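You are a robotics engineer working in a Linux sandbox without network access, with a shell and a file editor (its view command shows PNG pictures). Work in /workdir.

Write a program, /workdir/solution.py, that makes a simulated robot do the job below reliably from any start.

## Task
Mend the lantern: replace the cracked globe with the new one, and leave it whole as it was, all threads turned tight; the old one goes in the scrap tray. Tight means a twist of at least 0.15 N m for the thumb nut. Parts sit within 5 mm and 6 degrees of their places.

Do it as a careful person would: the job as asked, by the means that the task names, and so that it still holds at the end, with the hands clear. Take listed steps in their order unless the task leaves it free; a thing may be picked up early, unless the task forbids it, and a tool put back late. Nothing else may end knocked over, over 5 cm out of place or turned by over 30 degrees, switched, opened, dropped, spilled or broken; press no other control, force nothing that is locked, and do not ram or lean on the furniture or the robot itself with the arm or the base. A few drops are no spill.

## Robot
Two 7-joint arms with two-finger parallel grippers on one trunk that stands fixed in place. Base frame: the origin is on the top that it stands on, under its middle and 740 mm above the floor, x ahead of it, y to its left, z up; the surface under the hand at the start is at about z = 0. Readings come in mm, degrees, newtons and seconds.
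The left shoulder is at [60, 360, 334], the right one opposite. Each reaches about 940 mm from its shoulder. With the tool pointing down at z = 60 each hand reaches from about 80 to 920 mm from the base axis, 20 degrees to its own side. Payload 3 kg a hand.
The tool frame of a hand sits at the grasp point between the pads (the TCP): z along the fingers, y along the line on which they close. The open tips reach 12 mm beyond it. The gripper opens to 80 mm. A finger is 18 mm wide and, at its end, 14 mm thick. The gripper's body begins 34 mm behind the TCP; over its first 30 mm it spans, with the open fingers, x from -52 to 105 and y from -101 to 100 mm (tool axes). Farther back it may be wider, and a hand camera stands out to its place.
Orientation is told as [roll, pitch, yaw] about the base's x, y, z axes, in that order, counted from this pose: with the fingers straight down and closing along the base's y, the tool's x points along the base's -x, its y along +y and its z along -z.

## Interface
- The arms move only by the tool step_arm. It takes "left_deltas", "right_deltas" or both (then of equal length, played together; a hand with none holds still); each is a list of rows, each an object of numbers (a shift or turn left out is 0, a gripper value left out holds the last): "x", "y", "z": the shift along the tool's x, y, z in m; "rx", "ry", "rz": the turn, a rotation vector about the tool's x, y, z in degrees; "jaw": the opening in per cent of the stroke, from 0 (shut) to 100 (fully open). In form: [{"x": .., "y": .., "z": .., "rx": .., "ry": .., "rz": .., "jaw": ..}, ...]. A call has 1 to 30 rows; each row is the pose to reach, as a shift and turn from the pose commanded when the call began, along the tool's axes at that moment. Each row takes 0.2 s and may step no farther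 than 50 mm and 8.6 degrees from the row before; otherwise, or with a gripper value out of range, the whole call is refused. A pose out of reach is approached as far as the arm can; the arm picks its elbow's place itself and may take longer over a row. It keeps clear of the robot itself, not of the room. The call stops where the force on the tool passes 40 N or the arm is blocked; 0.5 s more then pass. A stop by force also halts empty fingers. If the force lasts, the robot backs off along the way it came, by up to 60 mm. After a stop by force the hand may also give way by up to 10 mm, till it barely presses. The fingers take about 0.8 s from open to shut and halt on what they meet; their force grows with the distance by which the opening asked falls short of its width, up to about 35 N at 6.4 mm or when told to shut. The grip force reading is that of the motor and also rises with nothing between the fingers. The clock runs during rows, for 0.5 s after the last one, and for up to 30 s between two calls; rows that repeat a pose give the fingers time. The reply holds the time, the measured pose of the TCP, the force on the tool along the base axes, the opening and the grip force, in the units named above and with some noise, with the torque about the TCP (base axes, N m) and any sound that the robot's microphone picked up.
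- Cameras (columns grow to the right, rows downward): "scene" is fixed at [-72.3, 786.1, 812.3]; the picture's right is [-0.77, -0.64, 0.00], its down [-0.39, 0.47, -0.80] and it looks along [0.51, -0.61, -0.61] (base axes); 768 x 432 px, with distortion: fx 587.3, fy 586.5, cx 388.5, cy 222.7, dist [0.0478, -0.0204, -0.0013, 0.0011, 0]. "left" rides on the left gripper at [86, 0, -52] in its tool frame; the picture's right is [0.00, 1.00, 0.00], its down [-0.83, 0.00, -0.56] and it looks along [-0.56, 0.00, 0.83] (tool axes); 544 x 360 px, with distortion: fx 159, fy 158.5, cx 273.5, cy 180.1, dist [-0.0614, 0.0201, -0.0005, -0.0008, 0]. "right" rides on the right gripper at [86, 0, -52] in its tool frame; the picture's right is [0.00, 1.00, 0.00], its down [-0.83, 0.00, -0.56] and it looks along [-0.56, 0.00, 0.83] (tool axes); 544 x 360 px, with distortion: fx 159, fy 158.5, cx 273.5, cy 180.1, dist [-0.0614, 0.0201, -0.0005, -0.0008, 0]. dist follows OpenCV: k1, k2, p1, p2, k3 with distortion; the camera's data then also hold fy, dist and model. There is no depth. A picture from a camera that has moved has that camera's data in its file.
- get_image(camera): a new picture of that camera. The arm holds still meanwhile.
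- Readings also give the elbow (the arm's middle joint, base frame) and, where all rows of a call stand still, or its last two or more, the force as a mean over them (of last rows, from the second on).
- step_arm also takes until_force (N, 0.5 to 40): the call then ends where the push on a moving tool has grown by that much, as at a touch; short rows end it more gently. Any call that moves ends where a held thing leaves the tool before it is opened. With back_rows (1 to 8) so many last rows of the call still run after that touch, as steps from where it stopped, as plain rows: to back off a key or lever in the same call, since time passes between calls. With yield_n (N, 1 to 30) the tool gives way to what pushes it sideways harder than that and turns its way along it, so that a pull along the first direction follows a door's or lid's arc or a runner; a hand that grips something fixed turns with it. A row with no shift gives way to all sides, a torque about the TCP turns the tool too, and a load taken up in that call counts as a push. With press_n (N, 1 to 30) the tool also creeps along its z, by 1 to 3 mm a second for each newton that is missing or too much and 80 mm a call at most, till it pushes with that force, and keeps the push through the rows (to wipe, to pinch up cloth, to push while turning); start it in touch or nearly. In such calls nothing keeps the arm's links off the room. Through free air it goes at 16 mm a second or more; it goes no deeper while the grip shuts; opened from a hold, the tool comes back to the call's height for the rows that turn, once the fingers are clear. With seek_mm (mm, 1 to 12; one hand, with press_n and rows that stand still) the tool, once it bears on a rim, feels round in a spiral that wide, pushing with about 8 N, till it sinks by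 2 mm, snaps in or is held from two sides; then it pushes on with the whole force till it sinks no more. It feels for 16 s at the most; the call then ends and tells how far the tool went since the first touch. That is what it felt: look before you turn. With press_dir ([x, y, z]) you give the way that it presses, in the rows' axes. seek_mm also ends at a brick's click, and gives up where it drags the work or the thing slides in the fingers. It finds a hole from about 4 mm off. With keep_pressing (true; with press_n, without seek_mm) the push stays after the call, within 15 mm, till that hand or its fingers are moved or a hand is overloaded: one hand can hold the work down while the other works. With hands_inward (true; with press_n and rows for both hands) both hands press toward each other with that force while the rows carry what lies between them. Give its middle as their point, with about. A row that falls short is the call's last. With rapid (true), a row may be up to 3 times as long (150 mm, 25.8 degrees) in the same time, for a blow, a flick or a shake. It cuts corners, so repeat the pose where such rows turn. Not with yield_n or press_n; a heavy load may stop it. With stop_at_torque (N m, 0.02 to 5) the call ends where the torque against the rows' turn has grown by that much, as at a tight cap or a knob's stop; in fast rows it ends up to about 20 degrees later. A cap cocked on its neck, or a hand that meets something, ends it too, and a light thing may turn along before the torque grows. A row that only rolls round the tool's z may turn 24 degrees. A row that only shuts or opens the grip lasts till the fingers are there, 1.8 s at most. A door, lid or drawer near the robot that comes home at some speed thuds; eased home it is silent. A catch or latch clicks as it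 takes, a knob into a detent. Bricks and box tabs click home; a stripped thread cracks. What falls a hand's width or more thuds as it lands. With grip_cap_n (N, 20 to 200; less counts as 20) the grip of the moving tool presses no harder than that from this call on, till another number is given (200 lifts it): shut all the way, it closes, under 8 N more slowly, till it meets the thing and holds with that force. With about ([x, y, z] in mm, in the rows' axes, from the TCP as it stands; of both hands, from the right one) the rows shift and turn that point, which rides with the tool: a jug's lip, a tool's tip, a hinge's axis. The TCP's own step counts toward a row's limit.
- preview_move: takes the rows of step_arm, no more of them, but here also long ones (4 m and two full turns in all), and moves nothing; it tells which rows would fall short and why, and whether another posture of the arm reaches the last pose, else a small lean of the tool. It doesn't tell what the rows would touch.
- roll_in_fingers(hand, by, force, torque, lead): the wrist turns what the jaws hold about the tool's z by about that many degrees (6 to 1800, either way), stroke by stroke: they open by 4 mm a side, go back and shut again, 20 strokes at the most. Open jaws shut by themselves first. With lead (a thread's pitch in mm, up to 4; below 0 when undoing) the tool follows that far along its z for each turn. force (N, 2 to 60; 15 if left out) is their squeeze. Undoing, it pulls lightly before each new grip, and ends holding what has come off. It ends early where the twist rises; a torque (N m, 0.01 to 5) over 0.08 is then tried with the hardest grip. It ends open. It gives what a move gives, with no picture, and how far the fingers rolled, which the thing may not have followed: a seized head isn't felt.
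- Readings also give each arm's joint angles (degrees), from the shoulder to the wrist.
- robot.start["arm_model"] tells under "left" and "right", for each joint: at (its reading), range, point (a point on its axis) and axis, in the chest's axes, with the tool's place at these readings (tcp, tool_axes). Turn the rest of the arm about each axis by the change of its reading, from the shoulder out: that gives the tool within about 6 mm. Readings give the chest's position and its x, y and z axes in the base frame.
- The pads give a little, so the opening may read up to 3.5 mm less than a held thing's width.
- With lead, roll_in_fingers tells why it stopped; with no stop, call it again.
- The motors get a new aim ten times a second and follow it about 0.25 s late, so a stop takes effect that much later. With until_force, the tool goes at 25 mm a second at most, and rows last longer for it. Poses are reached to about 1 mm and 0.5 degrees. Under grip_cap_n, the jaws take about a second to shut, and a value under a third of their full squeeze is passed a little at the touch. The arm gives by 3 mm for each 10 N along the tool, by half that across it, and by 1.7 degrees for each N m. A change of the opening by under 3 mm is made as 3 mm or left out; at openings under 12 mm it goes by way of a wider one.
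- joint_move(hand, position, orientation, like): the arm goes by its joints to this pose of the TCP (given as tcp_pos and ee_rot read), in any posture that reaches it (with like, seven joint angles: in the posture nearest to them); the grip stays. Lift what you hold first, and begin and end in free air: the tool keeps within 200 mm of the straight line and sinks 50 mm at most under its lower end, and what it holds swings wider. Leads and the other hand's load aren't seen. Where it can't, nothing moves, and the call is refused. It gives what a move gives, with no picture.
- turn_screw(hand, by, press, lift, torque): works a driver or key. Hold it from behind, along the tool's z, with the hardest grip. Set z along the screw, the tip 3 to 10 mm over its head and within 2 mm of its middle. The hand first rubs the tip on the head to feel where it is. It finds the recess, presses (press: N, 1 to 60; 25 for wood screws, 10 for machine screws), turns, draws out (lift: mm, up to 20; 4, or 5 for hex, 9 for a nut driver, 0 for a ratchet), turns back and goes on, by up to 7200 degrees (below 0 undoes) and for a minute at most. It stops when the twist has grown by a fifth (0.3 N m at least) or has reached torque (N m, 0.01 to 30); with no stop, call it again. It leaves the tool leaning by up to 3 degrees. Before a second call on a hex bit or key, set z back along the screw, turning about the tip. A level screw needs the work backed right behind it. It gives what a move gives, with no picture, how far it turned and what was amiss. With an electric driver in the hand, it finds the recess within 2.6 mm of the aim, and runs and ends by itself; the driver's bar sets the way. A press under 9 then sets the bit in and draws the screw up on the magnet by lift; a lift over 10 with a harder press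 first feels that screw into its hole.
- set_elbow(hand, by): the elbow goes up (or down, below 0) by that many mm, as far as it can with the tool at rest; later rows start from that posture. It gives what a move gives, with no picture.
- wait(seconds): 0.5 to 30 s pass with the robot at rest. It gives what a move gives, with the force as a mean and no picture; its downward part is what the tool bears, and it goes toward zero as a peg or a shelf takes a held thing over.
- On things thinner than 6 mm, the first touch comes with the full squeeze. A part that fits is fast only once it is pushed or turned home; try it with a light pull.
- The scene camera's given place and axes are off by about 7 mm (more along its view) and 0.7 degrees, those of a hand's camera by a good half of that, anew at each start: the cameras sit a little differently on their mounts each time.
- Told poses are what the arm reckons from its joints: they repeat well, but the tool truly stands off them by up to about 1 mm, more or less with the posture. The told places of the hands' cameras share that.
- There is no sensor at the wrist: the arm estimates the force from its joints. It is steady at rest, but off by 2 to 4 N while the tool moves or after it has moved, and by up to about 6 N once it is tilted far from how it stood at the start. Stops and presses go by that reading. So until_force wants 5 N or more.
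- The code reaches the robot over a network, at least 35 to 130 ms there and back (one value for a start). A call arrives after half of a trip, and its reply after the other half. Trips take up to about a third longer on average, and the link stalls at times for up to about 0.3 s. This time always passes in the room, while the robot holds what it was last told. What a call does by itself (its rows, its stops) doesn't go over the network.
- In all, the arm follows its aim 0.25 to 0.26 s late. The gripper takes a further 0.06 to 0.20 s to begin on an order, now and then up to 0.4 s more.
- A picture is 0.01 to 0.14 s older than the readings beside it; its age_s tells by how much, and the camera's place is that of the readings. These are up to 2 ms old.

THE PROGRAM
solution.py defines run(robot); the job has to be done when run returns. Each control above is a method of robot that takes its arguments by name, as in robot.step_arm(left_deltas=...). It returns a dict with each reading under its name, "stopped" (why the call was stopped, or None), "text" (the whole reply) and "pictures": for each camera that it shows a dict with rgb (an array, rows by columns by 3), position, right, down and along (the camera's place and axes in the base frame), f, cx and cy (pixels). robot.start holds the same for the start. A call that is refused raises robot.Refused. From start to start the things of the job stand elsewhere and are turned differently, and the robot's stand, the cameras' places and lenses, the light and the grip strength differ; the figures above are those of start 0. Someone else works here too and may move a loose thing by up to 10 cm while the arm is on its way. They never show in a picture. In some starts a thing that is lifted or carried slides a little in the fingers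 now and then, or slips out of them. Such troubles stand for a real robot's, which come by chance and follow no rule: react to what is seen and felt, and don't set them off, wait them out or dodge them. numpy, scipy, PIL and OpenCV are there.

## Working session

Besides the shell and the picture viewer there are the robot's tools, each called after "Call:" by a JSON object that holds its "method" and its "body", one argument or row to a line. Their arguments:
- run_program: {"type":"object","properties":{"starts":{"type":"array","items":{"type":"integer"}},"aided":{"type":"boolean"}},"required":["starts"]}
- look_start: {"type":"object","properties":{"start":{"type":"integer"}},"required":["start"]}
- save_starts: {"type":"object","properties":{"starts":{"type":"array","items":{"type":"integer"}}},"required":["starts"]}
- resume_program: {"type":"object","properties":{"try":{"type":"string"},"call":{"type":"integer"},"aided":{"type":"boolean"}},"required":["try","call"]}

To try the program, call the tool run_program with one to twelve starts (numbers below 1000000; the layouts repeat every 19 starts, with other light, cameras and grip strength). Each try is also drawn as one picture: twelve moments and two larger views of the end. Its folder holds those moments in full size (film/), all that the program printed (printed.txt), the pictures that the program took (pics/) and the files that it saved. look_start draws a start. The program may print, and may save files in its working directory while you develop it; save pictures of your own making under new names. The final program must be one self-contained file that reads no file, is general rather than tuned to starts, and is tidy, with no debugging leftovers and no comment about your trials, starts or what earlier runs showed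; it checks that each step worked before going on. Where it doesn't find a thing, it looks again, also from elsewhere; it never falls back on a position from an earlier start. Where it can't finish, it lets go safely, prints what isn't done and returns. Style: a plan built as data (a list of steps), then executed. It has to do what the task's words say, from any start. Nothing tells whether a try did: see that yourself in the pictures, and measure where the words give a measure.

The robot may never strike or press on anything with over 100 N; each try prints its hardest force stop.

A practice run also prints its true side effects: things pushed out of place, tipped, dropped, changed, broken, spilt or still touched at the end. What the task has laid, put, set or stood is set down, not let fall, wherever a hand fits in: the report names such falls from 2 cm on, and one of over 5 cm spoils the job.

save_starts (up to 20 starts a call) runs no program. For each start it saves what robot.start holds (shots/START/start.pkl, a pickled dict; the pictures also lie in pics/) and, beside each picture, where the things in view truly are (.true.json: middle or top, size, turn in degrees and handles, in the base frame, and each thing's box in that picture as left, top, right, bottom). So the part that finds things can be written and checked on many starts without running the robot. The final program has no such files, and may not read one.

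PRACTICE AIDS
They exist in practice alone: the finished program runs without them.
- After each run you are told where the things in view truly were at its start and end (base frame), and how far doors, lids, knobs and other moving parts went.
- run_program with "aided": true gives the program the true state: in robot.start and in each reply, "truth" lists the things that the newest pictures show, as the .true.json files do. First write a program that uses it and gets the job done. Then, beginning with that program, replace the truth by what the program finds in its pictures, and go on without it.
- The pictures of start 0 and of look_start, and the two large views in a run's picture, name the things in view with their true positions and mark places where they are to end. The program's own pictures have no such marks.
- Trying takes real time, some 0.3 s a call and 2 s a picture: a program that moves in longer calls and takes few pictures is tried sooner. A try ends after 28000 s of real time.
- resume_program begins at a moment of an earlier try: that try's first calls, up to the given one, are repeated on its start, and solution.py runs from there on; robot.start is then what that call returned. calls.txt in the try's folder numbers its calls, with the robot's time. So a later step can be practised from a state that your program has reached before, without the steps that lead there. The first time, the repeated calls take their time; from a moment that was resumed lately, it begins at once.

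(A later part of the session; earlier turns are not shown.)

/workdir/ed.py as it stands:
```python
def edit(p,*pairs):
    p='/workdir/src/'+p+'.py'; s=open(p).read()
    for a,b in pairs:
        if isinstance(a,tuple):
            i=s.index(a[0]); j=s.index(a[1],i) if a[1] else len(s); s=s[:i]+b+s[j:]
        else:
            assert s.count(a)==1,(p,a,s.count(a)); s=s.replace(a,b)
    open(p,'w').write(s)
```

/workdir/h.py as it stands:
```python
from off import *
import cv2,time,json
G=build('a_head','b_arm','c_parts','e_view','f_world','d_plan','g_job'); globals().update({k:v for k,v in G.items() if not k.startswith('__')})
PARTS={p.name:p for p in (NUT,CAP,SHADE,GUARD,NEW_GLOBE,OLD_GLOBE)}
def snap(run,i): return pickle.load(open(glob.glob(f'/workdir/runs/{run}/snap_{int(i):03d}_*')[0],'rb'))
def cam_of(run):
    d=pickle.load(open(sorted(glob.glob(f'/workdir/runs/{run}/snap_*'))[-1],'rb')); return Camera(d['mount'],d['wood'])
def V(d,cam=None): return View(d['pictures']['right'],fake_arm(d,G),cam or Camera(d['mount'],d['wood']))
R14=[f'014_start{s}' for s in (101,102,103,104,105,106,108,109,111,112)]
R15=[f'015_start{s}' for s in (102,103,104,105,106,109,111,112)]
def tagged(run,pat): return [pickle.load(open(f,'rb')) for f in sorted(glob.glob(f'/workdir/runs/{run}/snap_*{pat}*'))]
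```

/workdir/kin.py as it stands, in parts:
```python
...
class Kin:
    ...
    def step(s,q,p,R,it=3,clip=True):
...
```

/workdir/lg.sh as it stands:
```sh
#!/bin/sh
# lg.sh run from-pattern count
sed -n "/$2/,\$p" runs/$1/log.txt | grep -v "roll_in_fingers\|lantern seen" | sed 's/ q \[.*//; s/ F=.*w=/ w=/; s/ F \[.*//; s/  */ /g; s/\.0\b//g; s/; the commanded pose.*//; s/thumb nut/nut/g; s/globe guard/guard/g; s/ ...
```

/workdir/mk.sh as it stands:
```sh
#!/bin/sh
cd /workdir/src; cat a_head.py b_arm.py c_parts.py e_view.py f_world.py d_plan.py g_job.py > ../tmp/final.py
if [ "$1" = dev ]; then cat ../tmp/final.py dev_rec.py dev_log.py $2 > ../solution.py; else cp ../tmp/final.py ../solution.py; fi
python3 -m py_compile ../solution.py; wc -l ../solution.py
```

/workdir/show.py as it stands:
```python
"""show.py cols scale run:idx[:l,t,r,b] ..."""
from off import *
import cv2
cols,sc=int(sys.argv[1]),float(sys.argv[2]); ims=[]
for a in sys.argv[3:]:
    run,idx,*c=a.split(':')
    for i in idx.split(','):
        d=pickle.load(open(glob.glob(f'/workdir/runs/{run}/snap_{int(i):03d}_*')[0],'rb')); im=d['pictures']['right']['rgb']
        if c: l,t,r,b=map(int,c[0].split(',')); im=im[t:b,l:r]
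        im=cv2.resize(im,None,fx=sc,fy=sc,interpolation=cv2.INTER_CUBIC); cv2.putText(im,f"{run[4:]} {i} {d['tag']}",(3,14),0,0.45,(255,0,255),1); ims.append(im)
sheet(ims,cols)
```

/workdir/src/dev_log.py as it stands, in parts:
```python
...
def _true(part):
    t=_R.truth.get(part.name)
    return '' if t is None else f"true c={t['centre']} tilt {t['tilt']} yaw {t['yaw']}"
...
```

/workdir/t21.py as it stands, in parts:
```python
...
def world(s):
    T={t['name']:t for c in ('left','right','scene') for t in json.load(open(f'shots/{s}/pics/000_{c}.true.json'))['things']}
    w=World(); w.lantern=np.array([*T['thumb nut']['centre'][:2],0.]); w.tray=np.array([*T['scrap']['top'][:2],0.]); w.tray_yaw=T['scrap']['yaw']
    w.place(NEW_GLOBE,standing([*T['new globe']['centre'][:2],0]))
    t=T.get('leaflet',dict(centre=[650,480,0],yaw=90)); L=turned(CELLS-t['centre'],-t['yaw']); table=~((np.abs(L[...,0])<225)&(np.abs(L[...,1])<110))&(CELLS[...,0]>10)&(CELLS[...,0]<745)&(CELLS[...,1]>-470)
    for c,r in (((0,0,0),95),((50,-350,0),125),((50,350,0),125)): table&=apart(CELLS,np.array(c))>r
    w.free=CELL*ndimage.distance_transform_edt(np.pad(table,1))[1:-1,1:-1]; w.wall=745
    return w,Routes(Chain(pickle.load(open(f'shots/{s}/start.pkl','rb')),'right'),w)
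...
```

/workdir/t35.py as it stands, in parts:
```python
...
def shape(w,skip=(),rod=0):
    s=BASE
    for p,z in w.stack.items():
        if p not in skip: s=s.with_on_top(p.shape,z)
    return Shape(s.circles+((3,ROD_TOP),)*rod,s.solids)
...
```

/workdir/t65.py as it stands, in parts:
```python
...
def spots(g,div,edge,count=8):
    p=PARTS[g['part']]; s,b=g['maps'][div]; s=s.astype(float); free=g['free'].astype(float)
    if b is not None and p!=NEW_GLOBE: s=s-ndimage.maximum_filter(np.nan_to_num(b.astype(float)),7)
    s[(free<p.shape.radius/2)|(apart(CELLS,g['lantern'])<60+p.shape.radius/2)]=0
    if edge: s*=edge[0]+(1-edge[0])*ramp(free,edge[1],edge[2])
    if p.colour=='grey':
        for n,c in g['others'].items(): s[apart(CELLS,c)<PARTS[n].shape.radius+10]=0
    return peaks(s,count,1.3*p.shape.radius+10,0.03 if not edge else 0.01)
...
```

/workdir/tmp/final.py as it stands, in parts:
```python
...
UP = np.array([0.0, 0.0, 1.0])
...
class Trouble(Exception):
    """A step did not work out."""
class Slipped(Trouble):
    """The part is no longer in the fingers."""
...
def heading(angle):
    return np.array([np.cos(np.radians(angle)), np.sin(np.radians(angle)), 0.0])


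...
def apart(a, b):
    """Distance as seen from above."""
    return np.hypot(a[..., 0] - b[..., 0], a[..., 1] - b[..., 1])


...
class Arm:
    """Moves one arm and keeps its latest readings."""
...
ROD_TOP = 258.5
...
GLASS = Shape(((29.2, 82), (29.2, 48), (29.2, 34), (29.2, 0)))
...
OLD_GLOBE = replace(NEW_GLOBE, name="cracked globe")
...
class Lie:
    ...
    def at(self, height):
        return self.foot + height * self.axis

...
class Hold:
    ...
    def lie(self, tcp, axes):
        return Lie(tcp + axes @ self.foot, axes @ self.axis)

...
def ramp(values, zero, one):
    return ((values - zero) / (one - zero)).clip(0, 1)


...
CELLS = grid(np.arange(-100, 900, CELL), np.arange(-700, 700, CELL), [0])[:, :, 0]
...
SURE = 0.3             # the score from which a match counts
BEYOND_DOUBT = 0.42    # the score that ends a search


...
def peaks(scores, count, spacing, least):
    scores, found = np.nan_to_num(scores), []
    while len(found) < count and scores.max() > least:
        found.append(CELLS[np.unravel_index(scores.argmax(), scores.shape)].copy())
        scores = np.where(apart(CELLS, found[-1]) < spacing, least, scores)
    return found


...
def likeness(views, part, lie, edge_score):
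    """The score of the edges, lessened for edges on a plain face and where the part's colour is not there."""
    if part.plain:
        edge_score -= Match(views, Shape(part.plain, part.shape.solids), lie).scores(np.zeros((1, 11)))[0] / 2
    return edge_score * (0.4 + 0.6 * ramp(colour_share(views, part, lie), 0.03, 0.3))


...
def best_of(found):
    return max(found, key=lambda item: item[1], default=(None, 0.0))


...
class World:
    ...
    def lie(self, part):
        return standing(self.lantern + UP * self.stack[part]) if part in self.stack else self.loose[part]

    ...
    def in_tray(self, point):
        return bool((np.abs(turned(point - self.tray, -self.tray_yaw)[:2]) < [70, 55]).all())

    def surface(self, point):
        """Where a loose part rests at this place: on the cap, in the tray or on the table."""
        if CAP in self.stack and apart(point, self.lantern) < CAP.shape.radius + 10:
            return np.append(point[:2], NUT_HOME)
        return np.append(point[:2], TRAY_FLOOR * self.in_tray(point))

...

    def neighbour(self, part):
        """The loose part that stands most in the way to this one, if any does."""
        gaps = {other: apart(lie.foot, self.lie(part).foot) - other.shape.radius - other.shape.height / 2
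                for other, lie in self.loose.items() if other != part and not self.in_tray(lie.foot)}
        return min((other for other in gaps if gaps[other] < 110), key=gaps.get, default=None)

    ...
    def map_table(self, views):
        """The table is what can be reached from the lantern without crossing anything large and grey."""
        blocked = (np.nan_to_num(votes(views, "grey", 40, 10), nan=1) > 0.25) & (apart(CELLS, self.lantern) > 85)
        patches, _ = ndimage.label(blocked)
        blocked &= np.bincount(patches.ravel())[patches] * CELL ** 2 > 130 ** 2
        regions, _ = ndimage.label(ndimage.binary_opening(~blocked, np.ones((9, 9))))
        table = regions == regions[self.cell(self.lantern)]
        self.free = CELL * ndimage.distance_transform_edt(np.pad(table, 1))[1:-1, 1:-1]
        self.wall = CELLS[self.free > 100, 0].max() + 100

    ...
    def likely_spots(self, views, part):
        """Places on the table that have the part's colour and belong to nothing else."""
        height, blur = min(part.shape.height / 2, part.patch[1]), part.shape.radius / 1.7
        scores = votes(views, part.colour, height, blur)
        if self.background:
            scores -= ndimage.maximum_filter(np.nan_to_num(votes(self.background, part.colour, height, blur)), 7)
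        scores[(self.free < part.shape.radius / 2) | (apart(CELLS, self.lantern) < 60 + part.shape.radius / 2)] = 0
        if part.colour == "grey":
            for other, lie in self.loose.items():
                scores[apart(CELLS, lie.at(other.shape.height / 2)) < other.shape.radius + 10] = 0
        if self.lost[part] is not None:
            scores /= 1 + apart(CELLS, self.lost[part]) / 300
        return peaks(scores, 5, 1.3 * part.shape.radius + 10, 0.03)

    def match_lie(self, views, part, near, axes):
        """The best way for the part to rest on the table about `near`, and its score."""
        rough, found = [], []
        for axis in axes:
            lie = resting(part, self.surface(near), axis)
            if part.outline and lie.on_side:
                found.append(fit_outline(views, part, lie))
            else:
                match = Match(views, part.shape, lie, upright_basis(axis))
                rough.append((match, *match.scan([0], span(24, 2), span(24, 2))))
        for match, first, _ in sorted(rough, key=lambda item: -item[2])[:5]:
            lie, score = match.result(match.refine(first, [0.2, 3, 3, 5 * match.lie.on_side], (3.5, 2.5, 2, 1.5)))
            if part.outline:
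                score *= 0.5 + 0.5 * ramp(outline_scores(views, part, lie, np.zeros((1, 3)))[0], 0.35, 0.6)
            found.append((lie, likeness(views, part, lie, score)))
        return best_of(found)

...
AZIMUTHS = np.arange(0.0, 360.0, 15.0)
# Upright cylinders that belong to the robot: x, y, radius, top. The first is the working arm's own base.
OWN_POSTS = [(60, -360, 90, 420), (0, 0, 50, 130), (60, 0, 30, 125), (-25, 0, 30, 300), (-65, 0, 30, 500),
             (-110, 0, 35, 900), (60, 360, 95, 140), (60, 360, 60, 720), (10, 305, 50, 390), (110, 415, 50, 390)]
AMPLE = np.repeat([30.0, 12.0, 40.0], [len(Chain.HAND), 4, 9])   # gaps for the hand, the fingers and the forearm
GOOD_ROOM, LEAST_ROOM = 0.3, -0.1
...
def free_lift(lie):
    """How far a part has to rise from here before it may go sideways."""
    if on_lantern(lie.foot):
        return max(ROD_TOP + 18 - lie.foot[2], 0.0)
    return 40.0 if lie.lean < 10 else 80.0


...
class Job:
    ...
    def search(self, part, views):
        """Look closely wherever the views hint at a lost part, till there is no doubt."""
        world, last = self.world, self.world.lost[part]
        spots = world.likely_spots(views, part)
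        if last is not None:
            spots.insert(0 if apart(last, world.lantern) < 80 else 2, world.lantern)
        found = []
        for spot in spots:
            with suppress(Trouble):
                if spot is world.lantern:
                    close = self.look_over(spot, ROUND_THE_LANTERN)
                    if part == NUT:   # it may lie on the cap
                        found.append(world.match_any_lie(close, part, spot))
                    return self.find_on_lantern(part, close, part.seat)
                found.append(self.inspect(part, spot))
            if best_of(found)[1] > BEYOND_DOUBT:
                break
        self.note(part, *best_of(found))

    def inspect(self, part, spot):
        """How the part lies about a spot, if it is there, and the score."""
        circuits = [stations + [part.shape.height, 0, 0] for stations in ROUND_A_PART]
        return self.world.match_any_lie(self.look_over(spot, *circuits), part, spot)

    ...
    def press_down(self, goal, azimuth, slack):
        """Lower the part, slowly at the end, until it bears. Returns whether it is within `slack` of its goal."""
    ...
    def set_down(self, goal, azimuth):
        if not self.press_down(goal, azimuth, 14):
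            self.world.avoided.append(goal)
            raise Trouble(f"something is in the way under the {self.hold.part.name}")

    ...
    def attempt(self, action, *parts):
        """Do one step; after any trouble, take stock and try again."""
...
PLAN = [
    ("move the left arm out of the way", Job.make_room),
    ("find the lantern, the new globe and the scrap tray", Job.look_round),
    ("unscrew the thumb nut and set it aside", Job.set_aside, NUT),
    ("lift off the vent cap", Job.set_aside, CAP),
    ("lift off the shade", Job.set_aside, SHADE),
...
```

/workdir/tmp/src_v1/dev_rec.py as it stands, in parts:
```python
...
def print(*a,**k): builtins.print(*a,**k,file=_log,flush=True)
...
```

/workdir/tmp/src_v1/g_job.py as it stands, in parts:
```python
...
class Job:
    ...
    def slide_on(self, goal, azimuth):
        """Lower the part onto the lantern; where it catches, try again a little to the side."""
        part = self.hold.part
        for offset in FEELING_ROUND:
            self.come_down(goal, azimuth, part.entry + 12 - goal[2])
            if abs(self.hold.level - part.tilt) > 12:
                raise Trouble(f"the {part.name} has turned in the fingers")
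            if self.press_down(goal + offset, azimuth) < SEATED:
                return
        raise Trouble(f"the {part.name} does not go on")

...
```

```bash
cd /workdir; python3 - <<'E'
from ed import edit
posts='''# Upright cylinders that belong to the robot: x, y, radius, top. The first is the working arm's own base.
OWN_POSTS = [(60, -360, 90, 420), (0, 0, 50, 130), (60, 0, 30, 125), (-25, 0, 30, 300), (-65, 0, 30, 500),
             (-110, 0, 35, 900), (60, 360, 95, 140), (60, 360, 60, 720), (10, 305, 50, 390), (110, 415, 50, 390)]
'''
edit('d_plan',(posts,''),
 ("return max(ROD_TOP + 18 - lie.foot[2], 0.0)","return max(ROD_TOP + 26 - lie.foot[2], 0.0)"),
 ("return 40.0 if lie.lean < 10 else 80.0","return 48.0 if lie.lean < 10 else 80.0"))
edit('f_world',
 ("BEYOND_DOUBT = 0.42    # the score that ends a search\n","BEYOND_DOUBT = 0.42    # the score that ends a search\n"+posts),
 ("        regions, _ = ndimage.label(ndimage.binary_opening(","        for post in np.array(OWN_POSTS):\n            blocked |= apart(CELLS, post) < post[2]\n        regions, _ = ndimage.label(ndimage.binary_opening("),
 ("part.shape.radius / 1.7","part.shape.radius / 1.3"),
 ("        if part.colour == \"grey\":\n","        if part.colour == \"grey\":   # as are other parts, and whatever lies beyond the table\n            scores *= 0.1 + 0.9 * ramp(self.free, 20, 80)\n"),
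 ("return peaks(scores, 5, 1.3 * part.shape.radius + 10, 0.03)","return peaks(scores, 5, 1.3 * part.shape.radius + 10, 0.02)"),
 ("    def surface(self, point):","""    def tray_halves(self):
        return [self.tray + way * 20 * heading(self.tray_yaw) for way in (-1, 1)]

    def surface(self, point):"""),
 ("    def neighbour(self, part):","""    def overlaps(self, part, lie):
        \"\"\"Whether a large part would have to share its place with another.\"\"\"
        return bool(part.tilt) and any(apart(lie.at(part.shape.height / 2), where.at(other.shape.height / 2))
                                       < 0.7 * (part.shape.radius + other.shape.radius)
                                       for other, where in self.loose.items() if other != part)

    def neighbour(self, part):"""),
 ("            found.append((lie, likeness(views, part, lie, score)))\n        return best_of(found)","""            if not (part.shape is GLASS and self.in_tray(near)):   # the tray's red shows through glass
                score = likeness(views, part, lie, score)
            found.append((lie, score / (1 + self.overlaps(part, lie))))
        return best_of(found)"""))
edit('g_job',
 ("""            spots.insert(0 if apart(last, world.lantern) < 80 else 2, world.lantern)
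""","""            for spot in (*world.tray_halves(), world.lantern):   # there its colour gives no hint
                spots.insert(0 if apart(last, spot) < 80 else 2, spot)
"""),
 ("""        if not self.press_down(goal, azimuth, 14):
            self.world.avoided.append(goal)
            raise Trouble(f"something is in the way under the {self.hold.part.name}")""",
 """        part = self.hold.part
        if not self.press_down(goal, azimuth, part.shape.height - part.tip + 4):   # it may have slid that far
            self.world.avoided.append(goal)
            raise Trouble(f"something is in the way under the {part.name}")"""))
E
cat > src/x_old.py <<'E'

import random
_force=dict(on=False)
_rows=Arm.rows
def _rows2(self,rows,**o):
    if _force['on'] and sys._getframe(2).f_code.co_name=='move' and sys._getframe(3).f_code.co_name=='put' and len(rows)>4:
        _force['on']=False; rng=_force['rng']
        k=len(rows) if rng.random()<0.4 else rng.randrange(len(rows)//2,len(rows)); w=min(80,self.width+8)
        rows=(rows+rows[-1:]*3)[:min(30,k+3)]; rows=[dict(r,jaw=w/0.8) if i>=max(0,min(k,27)-2) else r for i,r in enumerate(rows)]
        try: _rows(self,rows)
        except Slipped: pass
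        print('   FORCED DROP at',self.pose); raise Slipped('forced')
    return _rows(self,rows,**o)
Arm.rows=_rows2
def _exp(robot):
    global TRIES
    TRIES=5
    job = Job(robot); _force['rng']=random.Random(str(robot.start['right_tcp_pos'])+'b')
    for title,*step in PLAN[:7]:
        part=step[1] if len(step)>1 else None
        print(title)
        _force['on']= part==OLD_GLOBE
        if not job.attempt(*step):
            print('GAVE UP',title,_true(part) if part else ''); return
        if step[0]==Job.look_round:
            for s in job.world.tray_halves(): job.inspect(OLD_GLOBE,s)
    print('mended')
_run=_exp
E
./mk.sh dev x_old.py; cat t21.py | head -40
```

```text
1700 ../solution.py
from h import *
def world(s):
    T={t['name']:t for c in ('left','right','scene') for t in json.load(open(f'shots/{s}/pics/000_{c}.true.json'))['things']}
    w=World(); w.lantern=np.array([*T['thumb nut']['centre'][:2],0.]); w.tray=np.array([*T['scrap']['top'][:2],0.]); w.tray_yaw=T['scrap']['yaw']
    w.place(NEW_GLOBE,standing([*T['new globe']['centre'][:2],0]))
    t=T.get('leaflet',dict(centre=[650,480,0],yaw=90)); L=turned(CELLS-t['centre'],-t['yaw']); table=~((np.abs(L[...,0])<225)&(np.abs(L[...,1])<110))&(CELLS[...,0]>10)&(CELLS[...,0]<745)&(CELLS[...,1]>-470)
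    for c,r in (((0,0,0),95),((50,-350,0),125),((50,350,0),125)): table&=apart(CELLS,np.array(c))>r
    w.free=CELL*ndimage.distance_transform_edt(np.pad(table,1))[1:-1,1:-1]; w.wall=745
    return w,Routes(Chain(pickle.load(open(f'shots/{s}/start.pkl','rb')),'right'),w)
if __name__=='__main__':
  for s in map(int,sys.argv[1:]):
    w,R=world(s); t0=time.time(); turns=dict.fromkeys(w.stack,0.); out=[]
    c=R.circuit(w.lantern,ROUND_THE_LANTERN); c2=max(R.circuit(w.lie(NEW_GLOBE).foot,st+[82,0,0]).room for st in ROUND_A_PART)
    for part,kind in [(NUT,'p'),(CAP,'p'),(SHADE,'p'),(GUARD,'p'),(OLD_GLOBE,'t'),(NEW_GLOBE,'f'),(GUARD,'f'),(SHADE,'f'),(CAP,'f'),(NUT,'f')]:
        goals=R.parking(part) if kind=='p' else [w.tray+UP*4] if kind=='t' else [w.lantern+UP*part.seat]
        lie=w.lie(part); r=R.fetch(part,lie,goals,-turns[part] if part in turns else None)
        q=R.follow(r.posture[None],r.way[None,:3],part,working=True)[2][0]; w.drop(part)
        c3=R.carry(r.hold,q,r.way[2],goals,-turns[part] if part in turns else None); by=c3.way[4,3]-c3.way[0,3]
        if part in turns: turns[part]+=by
        w.place(part,standing(c3.goal)); out.append(f"{c3.room:.2f}"+(f" t{wrap(turns[part]):.0f}" if kind=='f' and part.period and abs(wrap(turns[part]))>1 else ''))
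    print(s,w.lantern[:2].astype(int),f'{c.room:.1f} {c2:.1f}',' | '.join(out),f'{time.time()-t0:.0f}s',flush=True)
```

```bash
cd /workdir; (python3 t21.py 0 1 2 3 4 5 6 7 8 9 > tmp/a.txt &  python3 t21.py 10 11 12 13 14 15 16 17 18 > tmp/b.txt; wait); cat tmp/a.txt tmp/b.txt
```

```text
0 [409 201] 1.0 1.0 0.99 | 1.00 | 1.00 | 1.00 | 1.00 | 0.84 | 1.00 | 1.00 | 1.00 | 1.00 24s
1 [367 207] 1.0 1.0 1.00 | 1.00 | 1.00 | 1.00 | 1.00 | 1.00 | 1.00 | 1.00 | 1.00 | 1.00 29s
2 [295 213] 1.0 1.0 1.00 | 1.00 | 1.00 | 1.00 | 0.78 | 1.00 | 1.00 | 1.00 | 1.00 | 1.00 28s
3 [372 127] 1.0 1.0 1.00 | 0.26 | 0.34 | 1.00 | 1.00 | 1.00 | 1.00 | 0.66 | 1.00 | 1.00 30s
4 [410  89] 1.0 1.0 1.00 | 0.56 | 0.95 | 1.00 | 0.89 | 1.00 | 1.00 | 1.00 | 0.95 | 1.00 27s
5 [373 105] 1.0 1.0 0.80 | 1.00 | 0.51 | 1.00 | 1.00 | 1.00 | 1.00 | 0.87 | 1.00 | 1.00 27s
6 [381 106] 1.0 1.0 1.00 | 1.00 | 1.00 | 1.00 | 1.00 | 1.00 | 1.00 | 1.00 | 1.00 | 1.00 26s
7 [339 178] 1.0 1.0 1.00 | 1.00 | 1.00 | 1.00 | 1.00 | 1.00 | 1.00 | 1.00 | 1.00 | 1.00 24s
8 [390 220] 1.0 1.0 1.00 | 1.00 | 1.00 | 1.00 | 1.00 | 1.00 | 1.00 | 1.00 | 1.00 | 1.00 26s
9 [291 123] 1.0 1.0 1.00 | 0.85 | 1.00 | 1.00 | 0.51 | 1.00 | 1.00 | 1.00 | 1.00 | 1.00 26s
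10 [315 210] 1.0 1.0 1.00 | 1.00 | 0.62 | 1.00 | 1.00 | 1.00 | 1.00 | 1.00 | 1.00 | 1.00 25s
11 [492 179] 1.0 1.0 1.00 | 1.00 | 1.00 | 1.00 | 0.82 | 1.00 | 1.00 | 1.00 | 1.00 | 1.00 31s
12 [220 215] 1.0 1.0 1.00 | 1.00 | 1.00 | 1.00 | 0.59 | 1.00 | 1.00 | 1.00 | 1.00 | 1.00 28s
13 [460 137] 1.0 1.0 1.00 | 1.00 | 1.00 | 1.00 | 1.00 | 1.00 | 1.00 | 1.00 | 1.00 | 1.00 29s
14 [286 169] 1.0 1.0 1.00 | 0.72 | 1.00 | 1.00 | 0.35 | 1.00 | 1.00 | 1.00 | 0.86 | 1.00 28s
15 [231 177] 1.0 1.0 1.00 | 1.00 | 1.00 | 1.00 | 0.95 | 1.00 | 1.00 | 1.00 | 1.00 | 1.00 24s
16 [493  17] 1.0 1.0 1.00 | 0.91 | 1.00 | 0.93 | 1.00 | 1.00 | 1.00 | 1.00 | 1.00 | 1.00 25s
17 [206 127] 1.0 1.0 0.96 | 0.92 | 0.90 | 1.00 | 1.00 | 0.99 | 1.00 | 0.89 | 1.00 | 1.00 24s
18 [329 107] 1.0 1.0 1.00 | 0.79 | 1.00 | 1.00 | 0.53 | 1.00 | 1.00 | 1.00 | 1.00 | 1.00 26s
```

Call:
{"method": "run_program", "body": {
  "starts": [324,325,326,327,328,329,330,331],
  "aided": true
}}

```text
start 324: the program ran to its end; ended at 711 s after 324 calls; force stops 0; side effects: gl cap is still touched; gl old was dropped, not set down; picture: runs/028_start324/film.png
truly, at the start (base frame, mm): gas lantern base middle [367.0, 207.0, 129.0], turned -105.0 degrees; new globe middle [338.0, 56.0, 41.0], turned -70.0 degrees; globe guard middle [367.0, 207.0, 167.0], turned -105.0 degrees; lantern shade middle [367.0, 207.0, 220.0], turned -105.0 degrees; vent cap middle [367.0, 207.0, 240.0], turned -105.0 degrees; thumb nut middle [367.0, 207.0, 255.0], turned -105.0 degrees; cracked globe middle [367.0, 207.0, 159.0], turned -105.0 degrees; scrap top [332.0, -159.0, 4.0], turned -93.0 degrees; leaflet middle [590.0, 479.0, 133.0], turned -80.0 degrees
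truly, at the end (base frame, mm): gas lantern base middle [366.0, 207.0, 129.0], turned -105.0 degrees; new globe middle [334.0, 71.0, 41.0], turned -71.0 degrees; globe guard middle [515.0, -131.0, 49.0], turned -165.0 degrees; lantern shade middle [596.0, -25.0, 12.0], turned -133.0 degrees; vent cap middle [488.0, 0.0, 8.0], turned -133.0 degrees; thumb nut middle [495.0, 75.0, 7.0], turned -145.0 degrees; cracked globe middle [420.0, 7.0, 28.0], turned 16.0 degrees; scrap top [332.0, -159.0, 4.0], turned -93.0 degrees; scrap tray middle [332.0, -159.0, 15.0], turned -93.0 degrees
5 troubles 0 slips ['GAVE UP put the cracked globe into the scrap tray true c=[42']

start 325: the program ran to its end; ended at 491 s after 177 calls; force stops 0; side effects: gl old was dropped, not set down; picture: runs/028_start325/film.png
truly, at the start (base frame, mm): gas lantern base middle [295.0, 213.0, 129.0], turned -104.0 degrees; new globe middle [428.0, 65.0, 41.0], turned 44.0 degrees; globe guard middle [295.0, 213.0, 167.0], turned -104.0 degrees; lantern shade middle [295.0, 213.0, 220.0], turned -104.0 degrees; vent cap middle [295.0, 213.0, 240.0], turned -104.0 degrees; thumb nut middle [295.0, 213.0, 255.0], turned -104.0 degrees; cracked globe middle [295.0, 213.0, 159.0], turned -104.0 degrees; scrap top [220.0, -78.0, 4.0], turned -102.0 degrees; leaflet middle [569.0, 435.0, 133.0], turned -104.0 degrees
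truly, at the end (base frame, mm): gas lantern base middle [295.0, 213.0, 129.0], turned -104.0 degrees; new globe middle [428.0, 65.0, 41.0], turned 44.0 degrees; globe guard middle [395.0, -131.0, 49.0], turned -74.0 degrees; lantern shade middle [595.0, -100.0, 12.0], turned -164.0 degrees; vent cap middle [480.0, -75.0, 9.0], turned -133.0 degrees; thumb nut middle [565.0, 4.0, 7.0], turned -73.0 degrees; cracked globe middle [230.0, -47.0, 45.0], turned 8.0 degrees; scrap top [220.0, -78.0, 4.0], turned -102.0 degrees; scrap tray middle [220.0, -78.0, 15.0], turned -102.0 degrees
1 troubles 0 slips ['mended']

start 326: the program ran to its end; ended at 492 s after 177 calls; force stops 0; side effects: none; picture: runs/028_start326/film.png
truly, at the start (base frame, mm): gas lantern base middle [372.0, 127.0, 129.0], turned -133.0 degrees; new globe middle [416.0, -21.0, 41.0], turned 158.0 degrees; globe guard middle [372.0, 127.0, 167.0], turned -133.0 degrees; lantern shade middle [372.0, 127.0, 220.0], turned -133.0 degrees; vent cap middle [372.0, 127.0, 240.0], turned -133.0 degrees; thumb nut middle [372.0, 127.0, 255.0], turned -133.0 degrees; cracked globe middle [372.0, 127.0, 159.0], turned -133.0 degrees; scrap top [433.0, -263.0, 4.0], turned -92.0 degrees; leaflet middle [645.0, 388.0, 133.0], turned -97.0 degrees
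truly, at the end (base frame, mm): gas lantern base middle [372.0, 127.0, 129.0], turned -133.0 degrees; new globe middle [416.0, -21.0, 41.0], turned 158.0 degrees; globe guard middle [579.0, -150.0, 49.0], turned -162.0 degrees; lantern shade middle [284.0, 290.0, 12.0], turned 167.0 degrees; vent cap middle [565.0, -49.0, 9.0], turned -163.0 degrees; thumb nut middle [559.0, 25.0, 7.0], turned -97.0 degrees; cracked globe middle [446.0, -266.0, 45.0], turned -136.0 degrees; scrap top [433.0, -263.0, 4.0], turned -92.0 degrees; scrap tray middle [433.0, -263.0, 15.0], turned -92.0 degrees
1 troubles 0 slips ['mended']

start 327: the program ran to its end; ended at 688 s after 283 calls; force stops 0; side effects: gl old was dropped, not set down; picture: runs/028_start327/film.png
truly, at the start (base frame, mm): gas lantern base middle [410.0, 90.0, 129.0], turned -98.0 degrees; new globe middle [320.0, -60.0, 41.0], turned 0.0 degrees; globe guard middle [410.0, 90.0, 167.0], turned -98.0 degrees; lantern shade middle [410.0, 90.0, 220.0], turned -98.0 degrees; vent cap middle [410.0, 90.0, 240.0], turned -98.0 degrees; thumb nut middle [410.0, 90.0, 255.0], turned -98.0 degrees; cracked globe middle [410.0, 90.0, 159.0], turned -98.0 degrees; scrap top [513.0, -257.0, 4.0], turned -123.0 degrees; leaflet middle [649.0, 380.0, 133.0], turned -88.0 degrees; scrap tray middle [513.0, -257.0, 15.0], turned -123.0 degrees
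truly, at the end (base frame, mm): gas lantern base middle [410.0, 90.0, 129.0], turned -98.0 degrees; new globe middle [319.0, 285.0, 41.0], turned 60.0 degrees; globe guard middle [331.0, -241.0, 49.0], turned -73.0 degrees; lantern shade middle [605.0, -110.0, 12.0], turned -128.0 degrees; vent cap middle [473.0, -93.0, 9.0], turned -131.0 degrees; thumb nut middle [244.0, 170.0, 7.0], turned -71.0 degrees; cracked globe middle [385.0, -31.0, 29.0], turned 107.0 degrees; scrap top [513.0, -257.0, 4.0], turned -123.0 degrees; leaflet middle [649.0, 380.0, 133.0], turned -88.0 degrees
6 troubles 1 slips ['GAVE UP put the cracked globe into the scrap tray true c=[38']

start 328: the program ran to its end; ended at 480 s after 175 calls; force stops 0; side effects: none; picture: runs/028_start328/film.png
truly, at the start (base frame, mm): gas lantern base middle [373.0, 105.0, 129.0], turned -114.0 degrees; new globe middle [526.0, -30.0, 41.0], turned -21.0 degrees; globe guard middle [373.0, 105.0, 167.0], turned -114.0 degrees; lantern shade middle [373.0, 105.0, 220.0], turned -114.0 degrees; vent cap middle [373.0, 105.0, 240.0], turned -114.0 degrees; thumb nut middle [373.0, 105.0, 255.0], turned -114.0 degrees; cracked globe middle [373.0, 105.0, 159.0], turned -114.0 degrees; scrap top [404.0, -252.0, 4.0], turned -119.0 degrees; leaflet middle [627.0, 330.0, 133.0], turned -99.0 degrees
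truly, at the end (base frame, mm): gas lantern base middle [373.0, 105.0, 129.0], turned -113.0 degrees; new globe middle [526.0, -30.0, 41.0], turned -21.0 degrees; globe guard middle [278.0, -91.0, 49.0], turned -54.0 degrees; lantern shade middle [579.0, -170.0, 12.0], turned -143.0 degrees; vent cap middle [225.0, -7.0, 9.0], turned 127.0 degrees; thumb nut middle [374.0, -80.0, 7.0], turned -96.0 degrees; cracked globe middle [386.0, -260.0, 45.0], turned -87.0 degrees; scrap top [404.0, -252.0, 4.0], turned -119.0 degrees; scrap tray middle [404.0, -252.0, 15.0], turned -119.0 degrees
1 troubles 0 slips ['mended']

start 329: the program ran to its end; ended at 500 s after 184 calls; force stops 0; side effects: gl old was dropped, not set down; picture: runs/028_start329/film.png
truly, at the start (base frame, mm): gas lantern base middle [381.0, 106.0, 129.0], turned -110.0 degrees; new globe middle [271.0, -54.0, 41.0], turned 30.0 degrees; globe guard middle [381.0, 106.0, 167.0], turned -110.0 degrees; lantern shade middle [381.0, 106.0, 220.0], turned -110.0 degrees; vent cap middle [381.0, 106.0, 240.0], turned -110.0 degrees; thumb nut middle [381.0, 106.0, 255.0], turned -110.0 degrees; cracked globe middle [381.0, 106.0, 159.0], turned -110.0 degrees; scrap top [375.0, -220.0, 4.0], turned -119.0 degrees; leaflet middle [606.0, 392.0, 133.0], turned -93.0 degrees
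truly, at the end (base frame, mm): gas lantern base middle [381.0, 106.0, 129.0], turned -109.0 degrees; new globe middle [271.0, -54.0, 41.0], turned 30.0 degrees; globe guard middle [565.0, -196.0, 49.0], turned -140.0 degrees; lantern shade middle [606.0, -72.0, 12.0], turned -139.0 degrees; vent cap middle [511.0, -118.0, 9.0], turned -141.0 degrees; thumb nut middle [486.0, -45.0, 7.0], turned -94.0 degrees; cracked globe middle [406.0, -26.0, 29.0], turned 101.0 degrees; scrap top [375.0, -220.0, 4.0], turned -119.0 degrees; scrap tray middle [375.0, -220.0, 15.0], turned -119.0 degrees
1 troubles 0 slips ['mended']

start 330: the program ran to its end; ended at 615 s after 230 calls; force stops 0; side effects: gl old was dropped, not set down; picture: runs/028_start330/film.png
truly, at the start (base frame, mm): gas lantern base middle [339.0, 178.0, 129.0], turned -66.0 degrees; new globe middle [259.0, -35.0, 41.0], turned 108.0 degrees; globe guard middle [339.0, 178.0, 167.0], turned -66.0 degrees; lantern shade middle [339.0, 178.0, 220.0], turned -66.0 degrees; vent cap middle [339.0, 178.0, 240.0], turned -66.0 degrees; thumb nut middle [339.0, 178.0, 255.0], turned -66.0 degrees; cracked globe middle [339.0, 178.0, 159.0], turned -66.0 degrees; scrap top [462.0, -148.0, 4.0], turned -91.0 degrees; leaflet middle [571.0, 314.0, 133.0], turned -86.0 degrees
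truly, at the end (base frame, mm): gas lantern base middle [339.0, 178.0, 129.0], turned -66.0 degrees; new globe middle [259.0, -35.0, 41.0], turned 108.0 degrees; globe guard middle [470.0, -329.0, 49.0], turned 84.0 degrees; lantern shade middle [620.0, -170.0, 12.0], turned -96.0 degrees; vent cap middle [590.0, -55.0, 9.0], turned -96.0 degrees; thumb nut middle [405.0, -15.0, 7.0], turned -93.0 degrees; cracked globe middle [459.0, 160.0, 29.0], turned -5.0 degrees; scrap top [462.0, -148.0, 4.0], turned -91.0 degrees; scrap tray middle [462.0, -148.0, 15.0], turned -91.0 degrees; leaflet middle [571.0, 314.0, 133.0], turned -86.0 degrees
1 troubles 0 slips ['mended']

start 331: the program ran to its end; ended at 478 s after 176 calls; force stops 0; side effects: none; picture: runs/028_start331/film.png
truly, at the start (base frame, mm): gas lantern base middle [390.0, 220.0, 129.0], turned -164.0 degrees; new globe middle [175.0, 23.0, 41.0], turned -155.0 degrees; globe guard middle [390.0, 220.0, 167.0], turned -164.0 degrees; lantern shade middle [390.0, 220.0, 220.0], turned -164.0 degrees; vent cap middle [390.0, 220.0, 240.0], turned -164.0 degrees; thumb nut middle [390.0, 220.0, 255.0], turned -164.0 degrees; cracked globe middle [390.0, 220.0, 159.0], turned -164.0 degrees; scrap top [426.0, -240.0, 4.0], turned -119.0 degrees
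truly, at the end (base frame, mm): gas lantern base middle [390.0, 220.0, 129.0], turned -164.0 degrees; new globe middle [175.0, 23.0, 41.0], turned -155.0 degrees; globe guard middle [494.0, -25.0, 49.0], turned -165.0 degrees; lantern shade middle [324.0, 46.0, 12.0], turned -135.0 degrees; vent cap middle [504.0, 76.0, 9.0], turned -164.0 degrees; thumb nut middle [430.0, 40.0, 7.0], turned -86.0 degrees; cracked globe middle [423.0, -212.0, 45.0], turned -137.0 degrees; scrap top [426.0, -240.0, 4.0], turned -119.0 degrees; scrap tray middle [426.0, -240.0, 15.0], turned -119.0 degrees
1 troubles 0 slips ['mended']
```

```bash
cd /workdir; for s in 324 325 326 327 328 329 330 331; do echo "== $s"; grep "lie cracked" runs/028_start$s/log.txt | sed -n '1,6p' | sed 's/.*lean/lean/; s/true.*//' | tr '\n' ';'; echo;  ./lg.sh 028_start$s "FORCED" 22 170 | sed 's/cracked globe/old/'; done
```

```text
== 324
lean 90 az -1 score 0.39 ;lean 90 az 177 score 0.32 ;lean 90 az -0 score 0.36 ;lean 90 az 177 score 0.33 ;lean 90 az -2 score 0.28 ;lean 90 az 176 score 0.30 ;
 FORCED DROP at [ 336.9 -128.7 172.3 -67.5 65.1]
 trouble: forced
 spots old [[430, 5], [560, -115], [345, 95], [385, 25], [500, -85]] true c=[423, 7, 29] tilt 90
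 [177|52] lie old near [ 331. -137.] c=[ 331.4 -142. 33.2] lean 90 az -2 score 0.35 true c=[423, 7, 29] tilt 90
 [177|52] lie old near [ 290.4 -140.5] c=[ 283.5 -132.4 33.2] lean 90 az 178 score 0.31 true c=[423, 7, 29] tilt 90
 [177|52] lie old near [ 372.4 -143.6] c=[ 379.6 -143. 33.2] lean 90 az -2 score 0.28 true c=[423, 7, 29] tilt 90
 [185|55] lie old near [ 331. -177.] c=[ 333.1 -158.6 33.2] lean 90 az -1 score 0.40 true c=[423, 7, 29] tilt 90
 [185|55] lie old near [ 292.1 -158. ] c=[ 288.5 -158.1 33.2] lean 90 az 180 score 0.32 true c=[423, 7, 29] tilt 90
 [185|55] lie old near [ 374.1 -159.1] c=[ 381.5 -160.1 33.2] lean 90 az -3 score 0.35 true c=[423, 7, 29] tilt 90
 [193|58] rod old [365.7 206.6] h 117.6 score 0.30 true c=[423, 7, 29] tilt 90
 [201|61] lie old near [430. 5.] c=[422.4 7. 29.1] lean 90 az 106 score 0.45 true c=[423, 7, 29] tilt 90
 [201|61] lie old near [434. -32.3] c=[431.9 -25.4 29.2] lean 90 az -74 score 0.11 true c=[423, 7, 29] tilt 90
 [201|61] lie old near [410.8 46.3] c=[408.5 53.1 29.2] lean 90 az 106 score 0.12 true c=[423, 7, 29] tilt 90
 [204] reach [437.1 -42.8 29.1 106.4 10. ] room 0.12
 [206|63] missing ['new globe']
 trouble: the new globe is not where it was
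 spots new globe [[340, 95], [450, -25], [335, 45], [460, 25], [385, 20]] true c=[334, 71, 41] tilt 0
 [224|71] lie new globe near [340. 95.] c=[333.1 71. 41. ] lean 0 az 0 score 0.45 true c=[334, 71, 41] tilt 0
 [227] reach [437.1 -42.8 29.1 106.4 10. ] room 0.12
 [231|74] lie old near [422.4 7. ] c=[422.2 7.3 29.2] lean 90 az 106 score 0.47 true c=[423, 7, 29] tilt 90
 [233|75] lie old near [422.2 7.3] c=[422.1 7.2 29.2] lean 90 az 106 score 0.37 true c=[423, 7, 29] tilt 90
 trouble: the fingers did not close on the old
== 325
lean 90 az 169 score 0.41 ;lean 90 az -11 score 0.34 ;lean 90 az 170 score 0.33 ;lean 90 az 170 score 0.27 ;lean 90 az -9 score 0.11 ;lean 90 az 169 score 0.24 ;
 FORCED DROP at [ 219.4 -79.8 125.4 -135.1 65.1]
 trouble: forced
 spots old [[440, -140], [420, -90], [465, 80], [360, -165], [410, -180]] true c=[230, -47, 45] tilt 0
 [177|52] lie old near [225.2 -59.4] c=[229.4 -47.3 45. ] lean 0 az 0 score 0.43 true c=[230, -47, 45] tilt 0
mended
clock 490.5 cpu 43
== 326
lean 90 az 1 score 0.29 ;lean 90 az 178 score 0.29 ;lean 90 az -1 score 0.25 ;lean 90 az -2 score 0.35 ;lean 90 az 178 score 0.14 ;lean 90 az -3 score 0.29 ;
 FORCED DROP at [ 435. -260.8 125.7 134.8 65.2]
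 trouble: forced
 spots old [[625, -165], [395, -55], [455, -5], [615, -115], [375, -10]] true c=[446, -266, 45] tilt 0
 [177|52] lie old near [ 434. -241.] c=[ 446.6 -265.2 45. ] lean 0 az 0 score 0.45 true c=[446, -266, 45] tilt 0
mended
clock 491.8 cpu 43
== 327
lean 90 az 144 score 0.30 ;lean 90 az -35 score 0.12 ;lean 90 az 143 score 0.29 ;lean 90 az 147 score 0.35 ;lean 90 az -34 score 0.31 ;lean 90 az 147 score 0.14 ;
 FORCED DROP at [ 502.3 -227.8 171.8 -100.7 65.2]
 trouble: forced
 spots old [[295, -270], [400, -65], [375, -260], [295, -210], [340, -95]] true c=[394, -62, 29] tilt 90
 [202|61] lie old near [ 526.8 -241.8] c=[ 499.8 -250.8 33.2] lean 90 az 145 score 0.33 true c=[394, -62, 29] tilt 90
 [202|61] lie old near [ 533.3 -274.5] c=[ 513. -259.7 33.2] lean 90 az -35 score 0.31 true c=[394, -62, 29] tilt 90
 [202|61] lie old near [ 466.4 -227.1] c=[ 476. -223.8 29.2] lean 90 az 147 score 0.14 true c=[394, -62, 29] tilt 90
 [210|64] lie old near [ 503.2 -274.2] c=[ 517.8 -284.6 33.2] lean 90 az 143 score 0.30 true c=[394, -62, 29] tilt 90
 [210|64] lie old near [ 550.4 -309.5] c=[ 545.9 -303.1 29.2] lean 90 az -37 score 0.11 true c=[394, -62, 29] tilt 90
 [210|64] lie old near [ 485.2 -259.8] c=[ 482.4 -248.2 33.2] lean 90 az 143 score 0.28 true c=[394, -62, 29] tilt 90
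 [218|67] rod old [411.1 89.3] h 118 score 0.27 true c=[394, -62, 29] tilt 90
 [226|70] lie old near [ 295. -270.] c=[ 320.7 -245.1 41. ] lean 0 az 0 score 0.18 true c=[394, -62, 29] tilt 90
 [234|73] lie old near [400. -65.] c=[395.5 -61.6 29.1] lean 90 az 17 score 0.39 true c=[394, -62, 29] tilt 90
 [234|73] lie old near [356.3 -73.7] c=[363.2 -71.2 29.1] lean 90 az -163 score 0.19 true c=[394, -62, 29] tilt 90
 [234|73] lie old near [434.7 -49.5] c=[427.7 -51.6 29.2] lean 90 az 17 score 0.13 true c=[394, -62, 29] tilt 90
 [242|76] lie old near [ 375. -260.] c=[ 361.3 -245.7 29.2] lean 90 az 175 score 0.21 true c=[394, -62, 29] tilt 90
 [242|76] lie old near [ 402.1 -249.6] c=[ 409.1 -263.6 29.2] lean 90 az -3 score 0.14 true c=[394, -62, 29] tilt 90
 [242|76] lie old near [ 320.5 -241.9] c=[ 329.4 -243.4 29.2] lean 90 az 174 score 0.20 true c=[394, -62, 29] tilt 90
 [250|79] lie old near [ 295. -210.] c=[ 321.1 -234.8 41. ] lean 0 az 0 score 0.17 true c=[394, -62, 29] tilt 90
 [258|82] lie old near [340. -95.] c=[362. -69.6 29.2] lean 90 az 12 score 0.17 true c=[394, -62, 29] tilt 90
 [258|82] lie old near [321.9 -77.9] c=[309.6 -55.9 29.2] lean 90 az -172 score 0.12 true c=[394, -62, 29] tilt 90
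 [258|82] lie old near [402.2 -61.3] c=[395.7 -62.2 29.1] lean 90 az 16 score 0.39 true c=[394, -62, 29] tilt 90
 [262] reach [322. -60.1 74.8 315. 30. ] room 0.28
== 328
lean 90 az 149 score 0.28 ;lean 90 az -30 score 0.11 ;lean 90 az 149 score 0.27 ;lean 90 az 151 score 0.28 ;lean 90 az -30 score 0.11 ;lean 90 az 151 score 0.27 ;
 FORCED DROP at [ 402.7 -252.1 127.4 134.7 64.9]
 trouble: forced
 spots old [[295, -135], [245, -125], [560, -10], [490, -15], [240, -65]] true c=[386, -260, 45] tilt 0
 [175|52] lie old near [ 414. -234.7] c=[ 387. -260.3 45. ] lean 0 az 0 score 0.47 true c=[386, -260, 45] tilt 0
mended
clock 479.9 cpu 43
== 329
lean 90 az 155 score 0.42 ;lean 90 az -28 score 0.34 ;lean 90 az 155 score 0.34 ;lean 90 az 151 score 0.28 ;lean 90 az -28 score 0.24 ;lean 90 az 151 score 0.29 ;
 FORCED DROP at [ 376.3 -201.5 150.5 120. 65.5]
 trouble: forced
 spots old [[410, -25], [255, -90], [280, -15], [605, -170], [525, -105]] true c=[406, -26, 29] tilt 90
 [176|52] lie old near [ 384. -199.7] c=[ 382.6 -202.1 33.2] lean 90 az 157 score 0.28 true c=[406, -26, 29] tilt 90
 [176|52] lie old near [ 420.5 -217.8] c=[ 422.7 -232.5 33.2] lean 90 az -21 score 0.25 true c=[406, -26, 29] tilt 90
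 [176|52] lie old near [ 344.7 -186.4] c=[ 331.7 -190.6 33.2] lean 90 az 157 score 0.29 true c=[406, -26, 29] tilt 90
 [184|55] lie old near [ 364. -234.3] c=[ 375.9 -218.8 33.2] lean 90 az 152 score 0.43 true c=[406, -26, 29] tilt 90
 [184|55] lie old near [ 412.1 -238.2] c=[ 417.1 -243.5 33.2] lean 90 az -29 score 0.35 true c=[406, -26, 29] tilt 90
 [184|55] lie old near [ 339.8 -199.5] c=[ 334. -191.5 33.2] lean 90 az 152 score 0.34 true c=[406, -26, 29] tilt 90
mended
clock 499.3 cpu 48
== 330
lean 90 az 174 score 0.31 ;lean 90 az -5 score 0.24 ;lean 90 az 176 score 0.37 ;lean 90 az -1 score 0.37 ;lean 90 az 179 score 0.16 ;lean 90 az -3 score 0.30 ;
 FORCED DROP at [ 436.4 -74.3 358.2 -107.7 65.1]
 trouble: forced
 spots old [[505, -360], [255, -75], [455, -375], [260, 5], [300, -40]] true c=[459, 160, 29] tilt 90
 [174|52] lie old near [ 460. -130.] c=[ 446.7 -147.4 33.2] lean 90 az -1 score 0.31 true c=[459, 160, 29] tilt 90
 [174|52] lie old near [ 405.7 -146.7] c=[ 409.1 -140.7 33.2] lean 90 az 179 score 0.38 true c=[459, 160, 29] tilt 90
 [174|52] lie old near [ 487.7 -148.1] c=[ 494.8 -142.2 33.2] lean 90 az -0 score 0.27 true c=[459, 160, 29] tilt 90
 [182|55] lie old near [ 505. -360.] c=[ 479.2 -335.4 41. ] lean 0 az 0 score 0.16 true c=[459, 160, 29] tilt 90
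 [190|58] rod old [339. 177.9] h 117.8 score 0.26 true c=[459, 160, 29] tilt 90
 [198|61] lie old near [255. -75.] c=[247.1 -49.2 29.2] lean 90 az 60 score 0.11 true c=[459, 160, 29] tilt 90
 [198|61] lie old near [226.5 -84.7] c=[230.2 -58.3 29.2] lean 90 az -121 score 0.07 true c=[459, 160, 29] tilt 90
 [198|61] lie old near [267.6 -13.8] c=[265.4 -19.8 29.2] lean 90 az 58 score 0.12 true c=[459, 160, 29] tilt 90
 [206|64] lie old near [ 460. -170.] c=[ 477. -144.3 33.2] lean 90 az 6 score 0.26 true c=[459, 160, 29] tilt 90
 [206|64] lie old near [ 436.3 -148.8] c=[ 411.8 -146.5 33.2] lean 90 az -173 score 0.31 true c=[459, 160, 29] tilt 90
 [206|64] lie old near [ 517.8 -139.7] c=[ 524.1 -161.9 29.2] lean 90 az 6 score 0.10 true c=[459, 160, 29] tilt 90
 [214|67] lie old near [ 455. -375.] c=[ 470.6 -346.7 29.2] lean 90 az 13 score 0.14 true c=[459, 160, 29] tilt 90
 [214|67] lie old near [ 430.7 -356.1] c=[ 443.6 -341.1 29.2] lean 90 az -166 score 0.12 true c=[459, 160, 29] tilt 90
 [214|67] lie old near [ 510.5 -337.3] c=[ 489.3 -329.1 29.2] lean 90 az 16 score 0.13 true c=[459, 160, 29] tilt 90
 [222|70] lie old near [260. 5.] c=[261.7 -19.4 41. ] lean 0 az 0 score 0.11 true c=[459, 160, 29] tilt 90
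 [230|73] lie old near [300. -40.] c=[282.1 -30.8 29.2] lean 90 az 172 score 0.12 true c=[459, 160, 29] tilt 90
 [230|73] lie old near [322.7 -36.5] c=[332.4 -22.8 29.2] lean 90 az -8 score 0.09 true c=[459, 160, 29] tilt 90
 [230|73] lie old near [241.5 -25.2] c=[244.9 -32.7 29.2] lean 90 az 171 score 0.12 true c=[459, 160, 29] tilt 90
mended
== 331
lean 90 az 149 score 0.30 ;lean 90 az -31 score 0.12 ;lean 90 az 149 score 0.28 ;lean 90 az 150 score 0.32 ;lean 90 az -30 score 0.28 ;lean 90 az 151 score 0.28 ;
 FORCED DROP at [ 426.4 -241.7 125.7 149.9 64.5]
 trouble: forced
 spots old [[520, 15], [545, -30], [495, -75], [165, -15], [265, 25]] true c=[423, -212, 45] tilt 0
 [176|52] lie old near [ 436. -223.7] c=[ 424.9 -212.5 45. ] lean 0 az 0 score 0.47 true c=[423, -212, 45] tilt 0
mended
clock 478.2 cpu 44
```

```bash
cd /workdir; python3 show.py 4 1.6 028_start324:59,60,61,74:140,40,400,290 028_start327:71,72,73:140,40,400,290 028_start329:54:140,40,400,290 028_start325:50,51,52:140,40,400,290 028_start331:51:140,40,400,290; cp tmp/m.png tmp/m1.png; python3 show.py 3 1 028_start324:45,46,47,48,49 028_start330:45,46,47,48 
```

```text
(no output)
```

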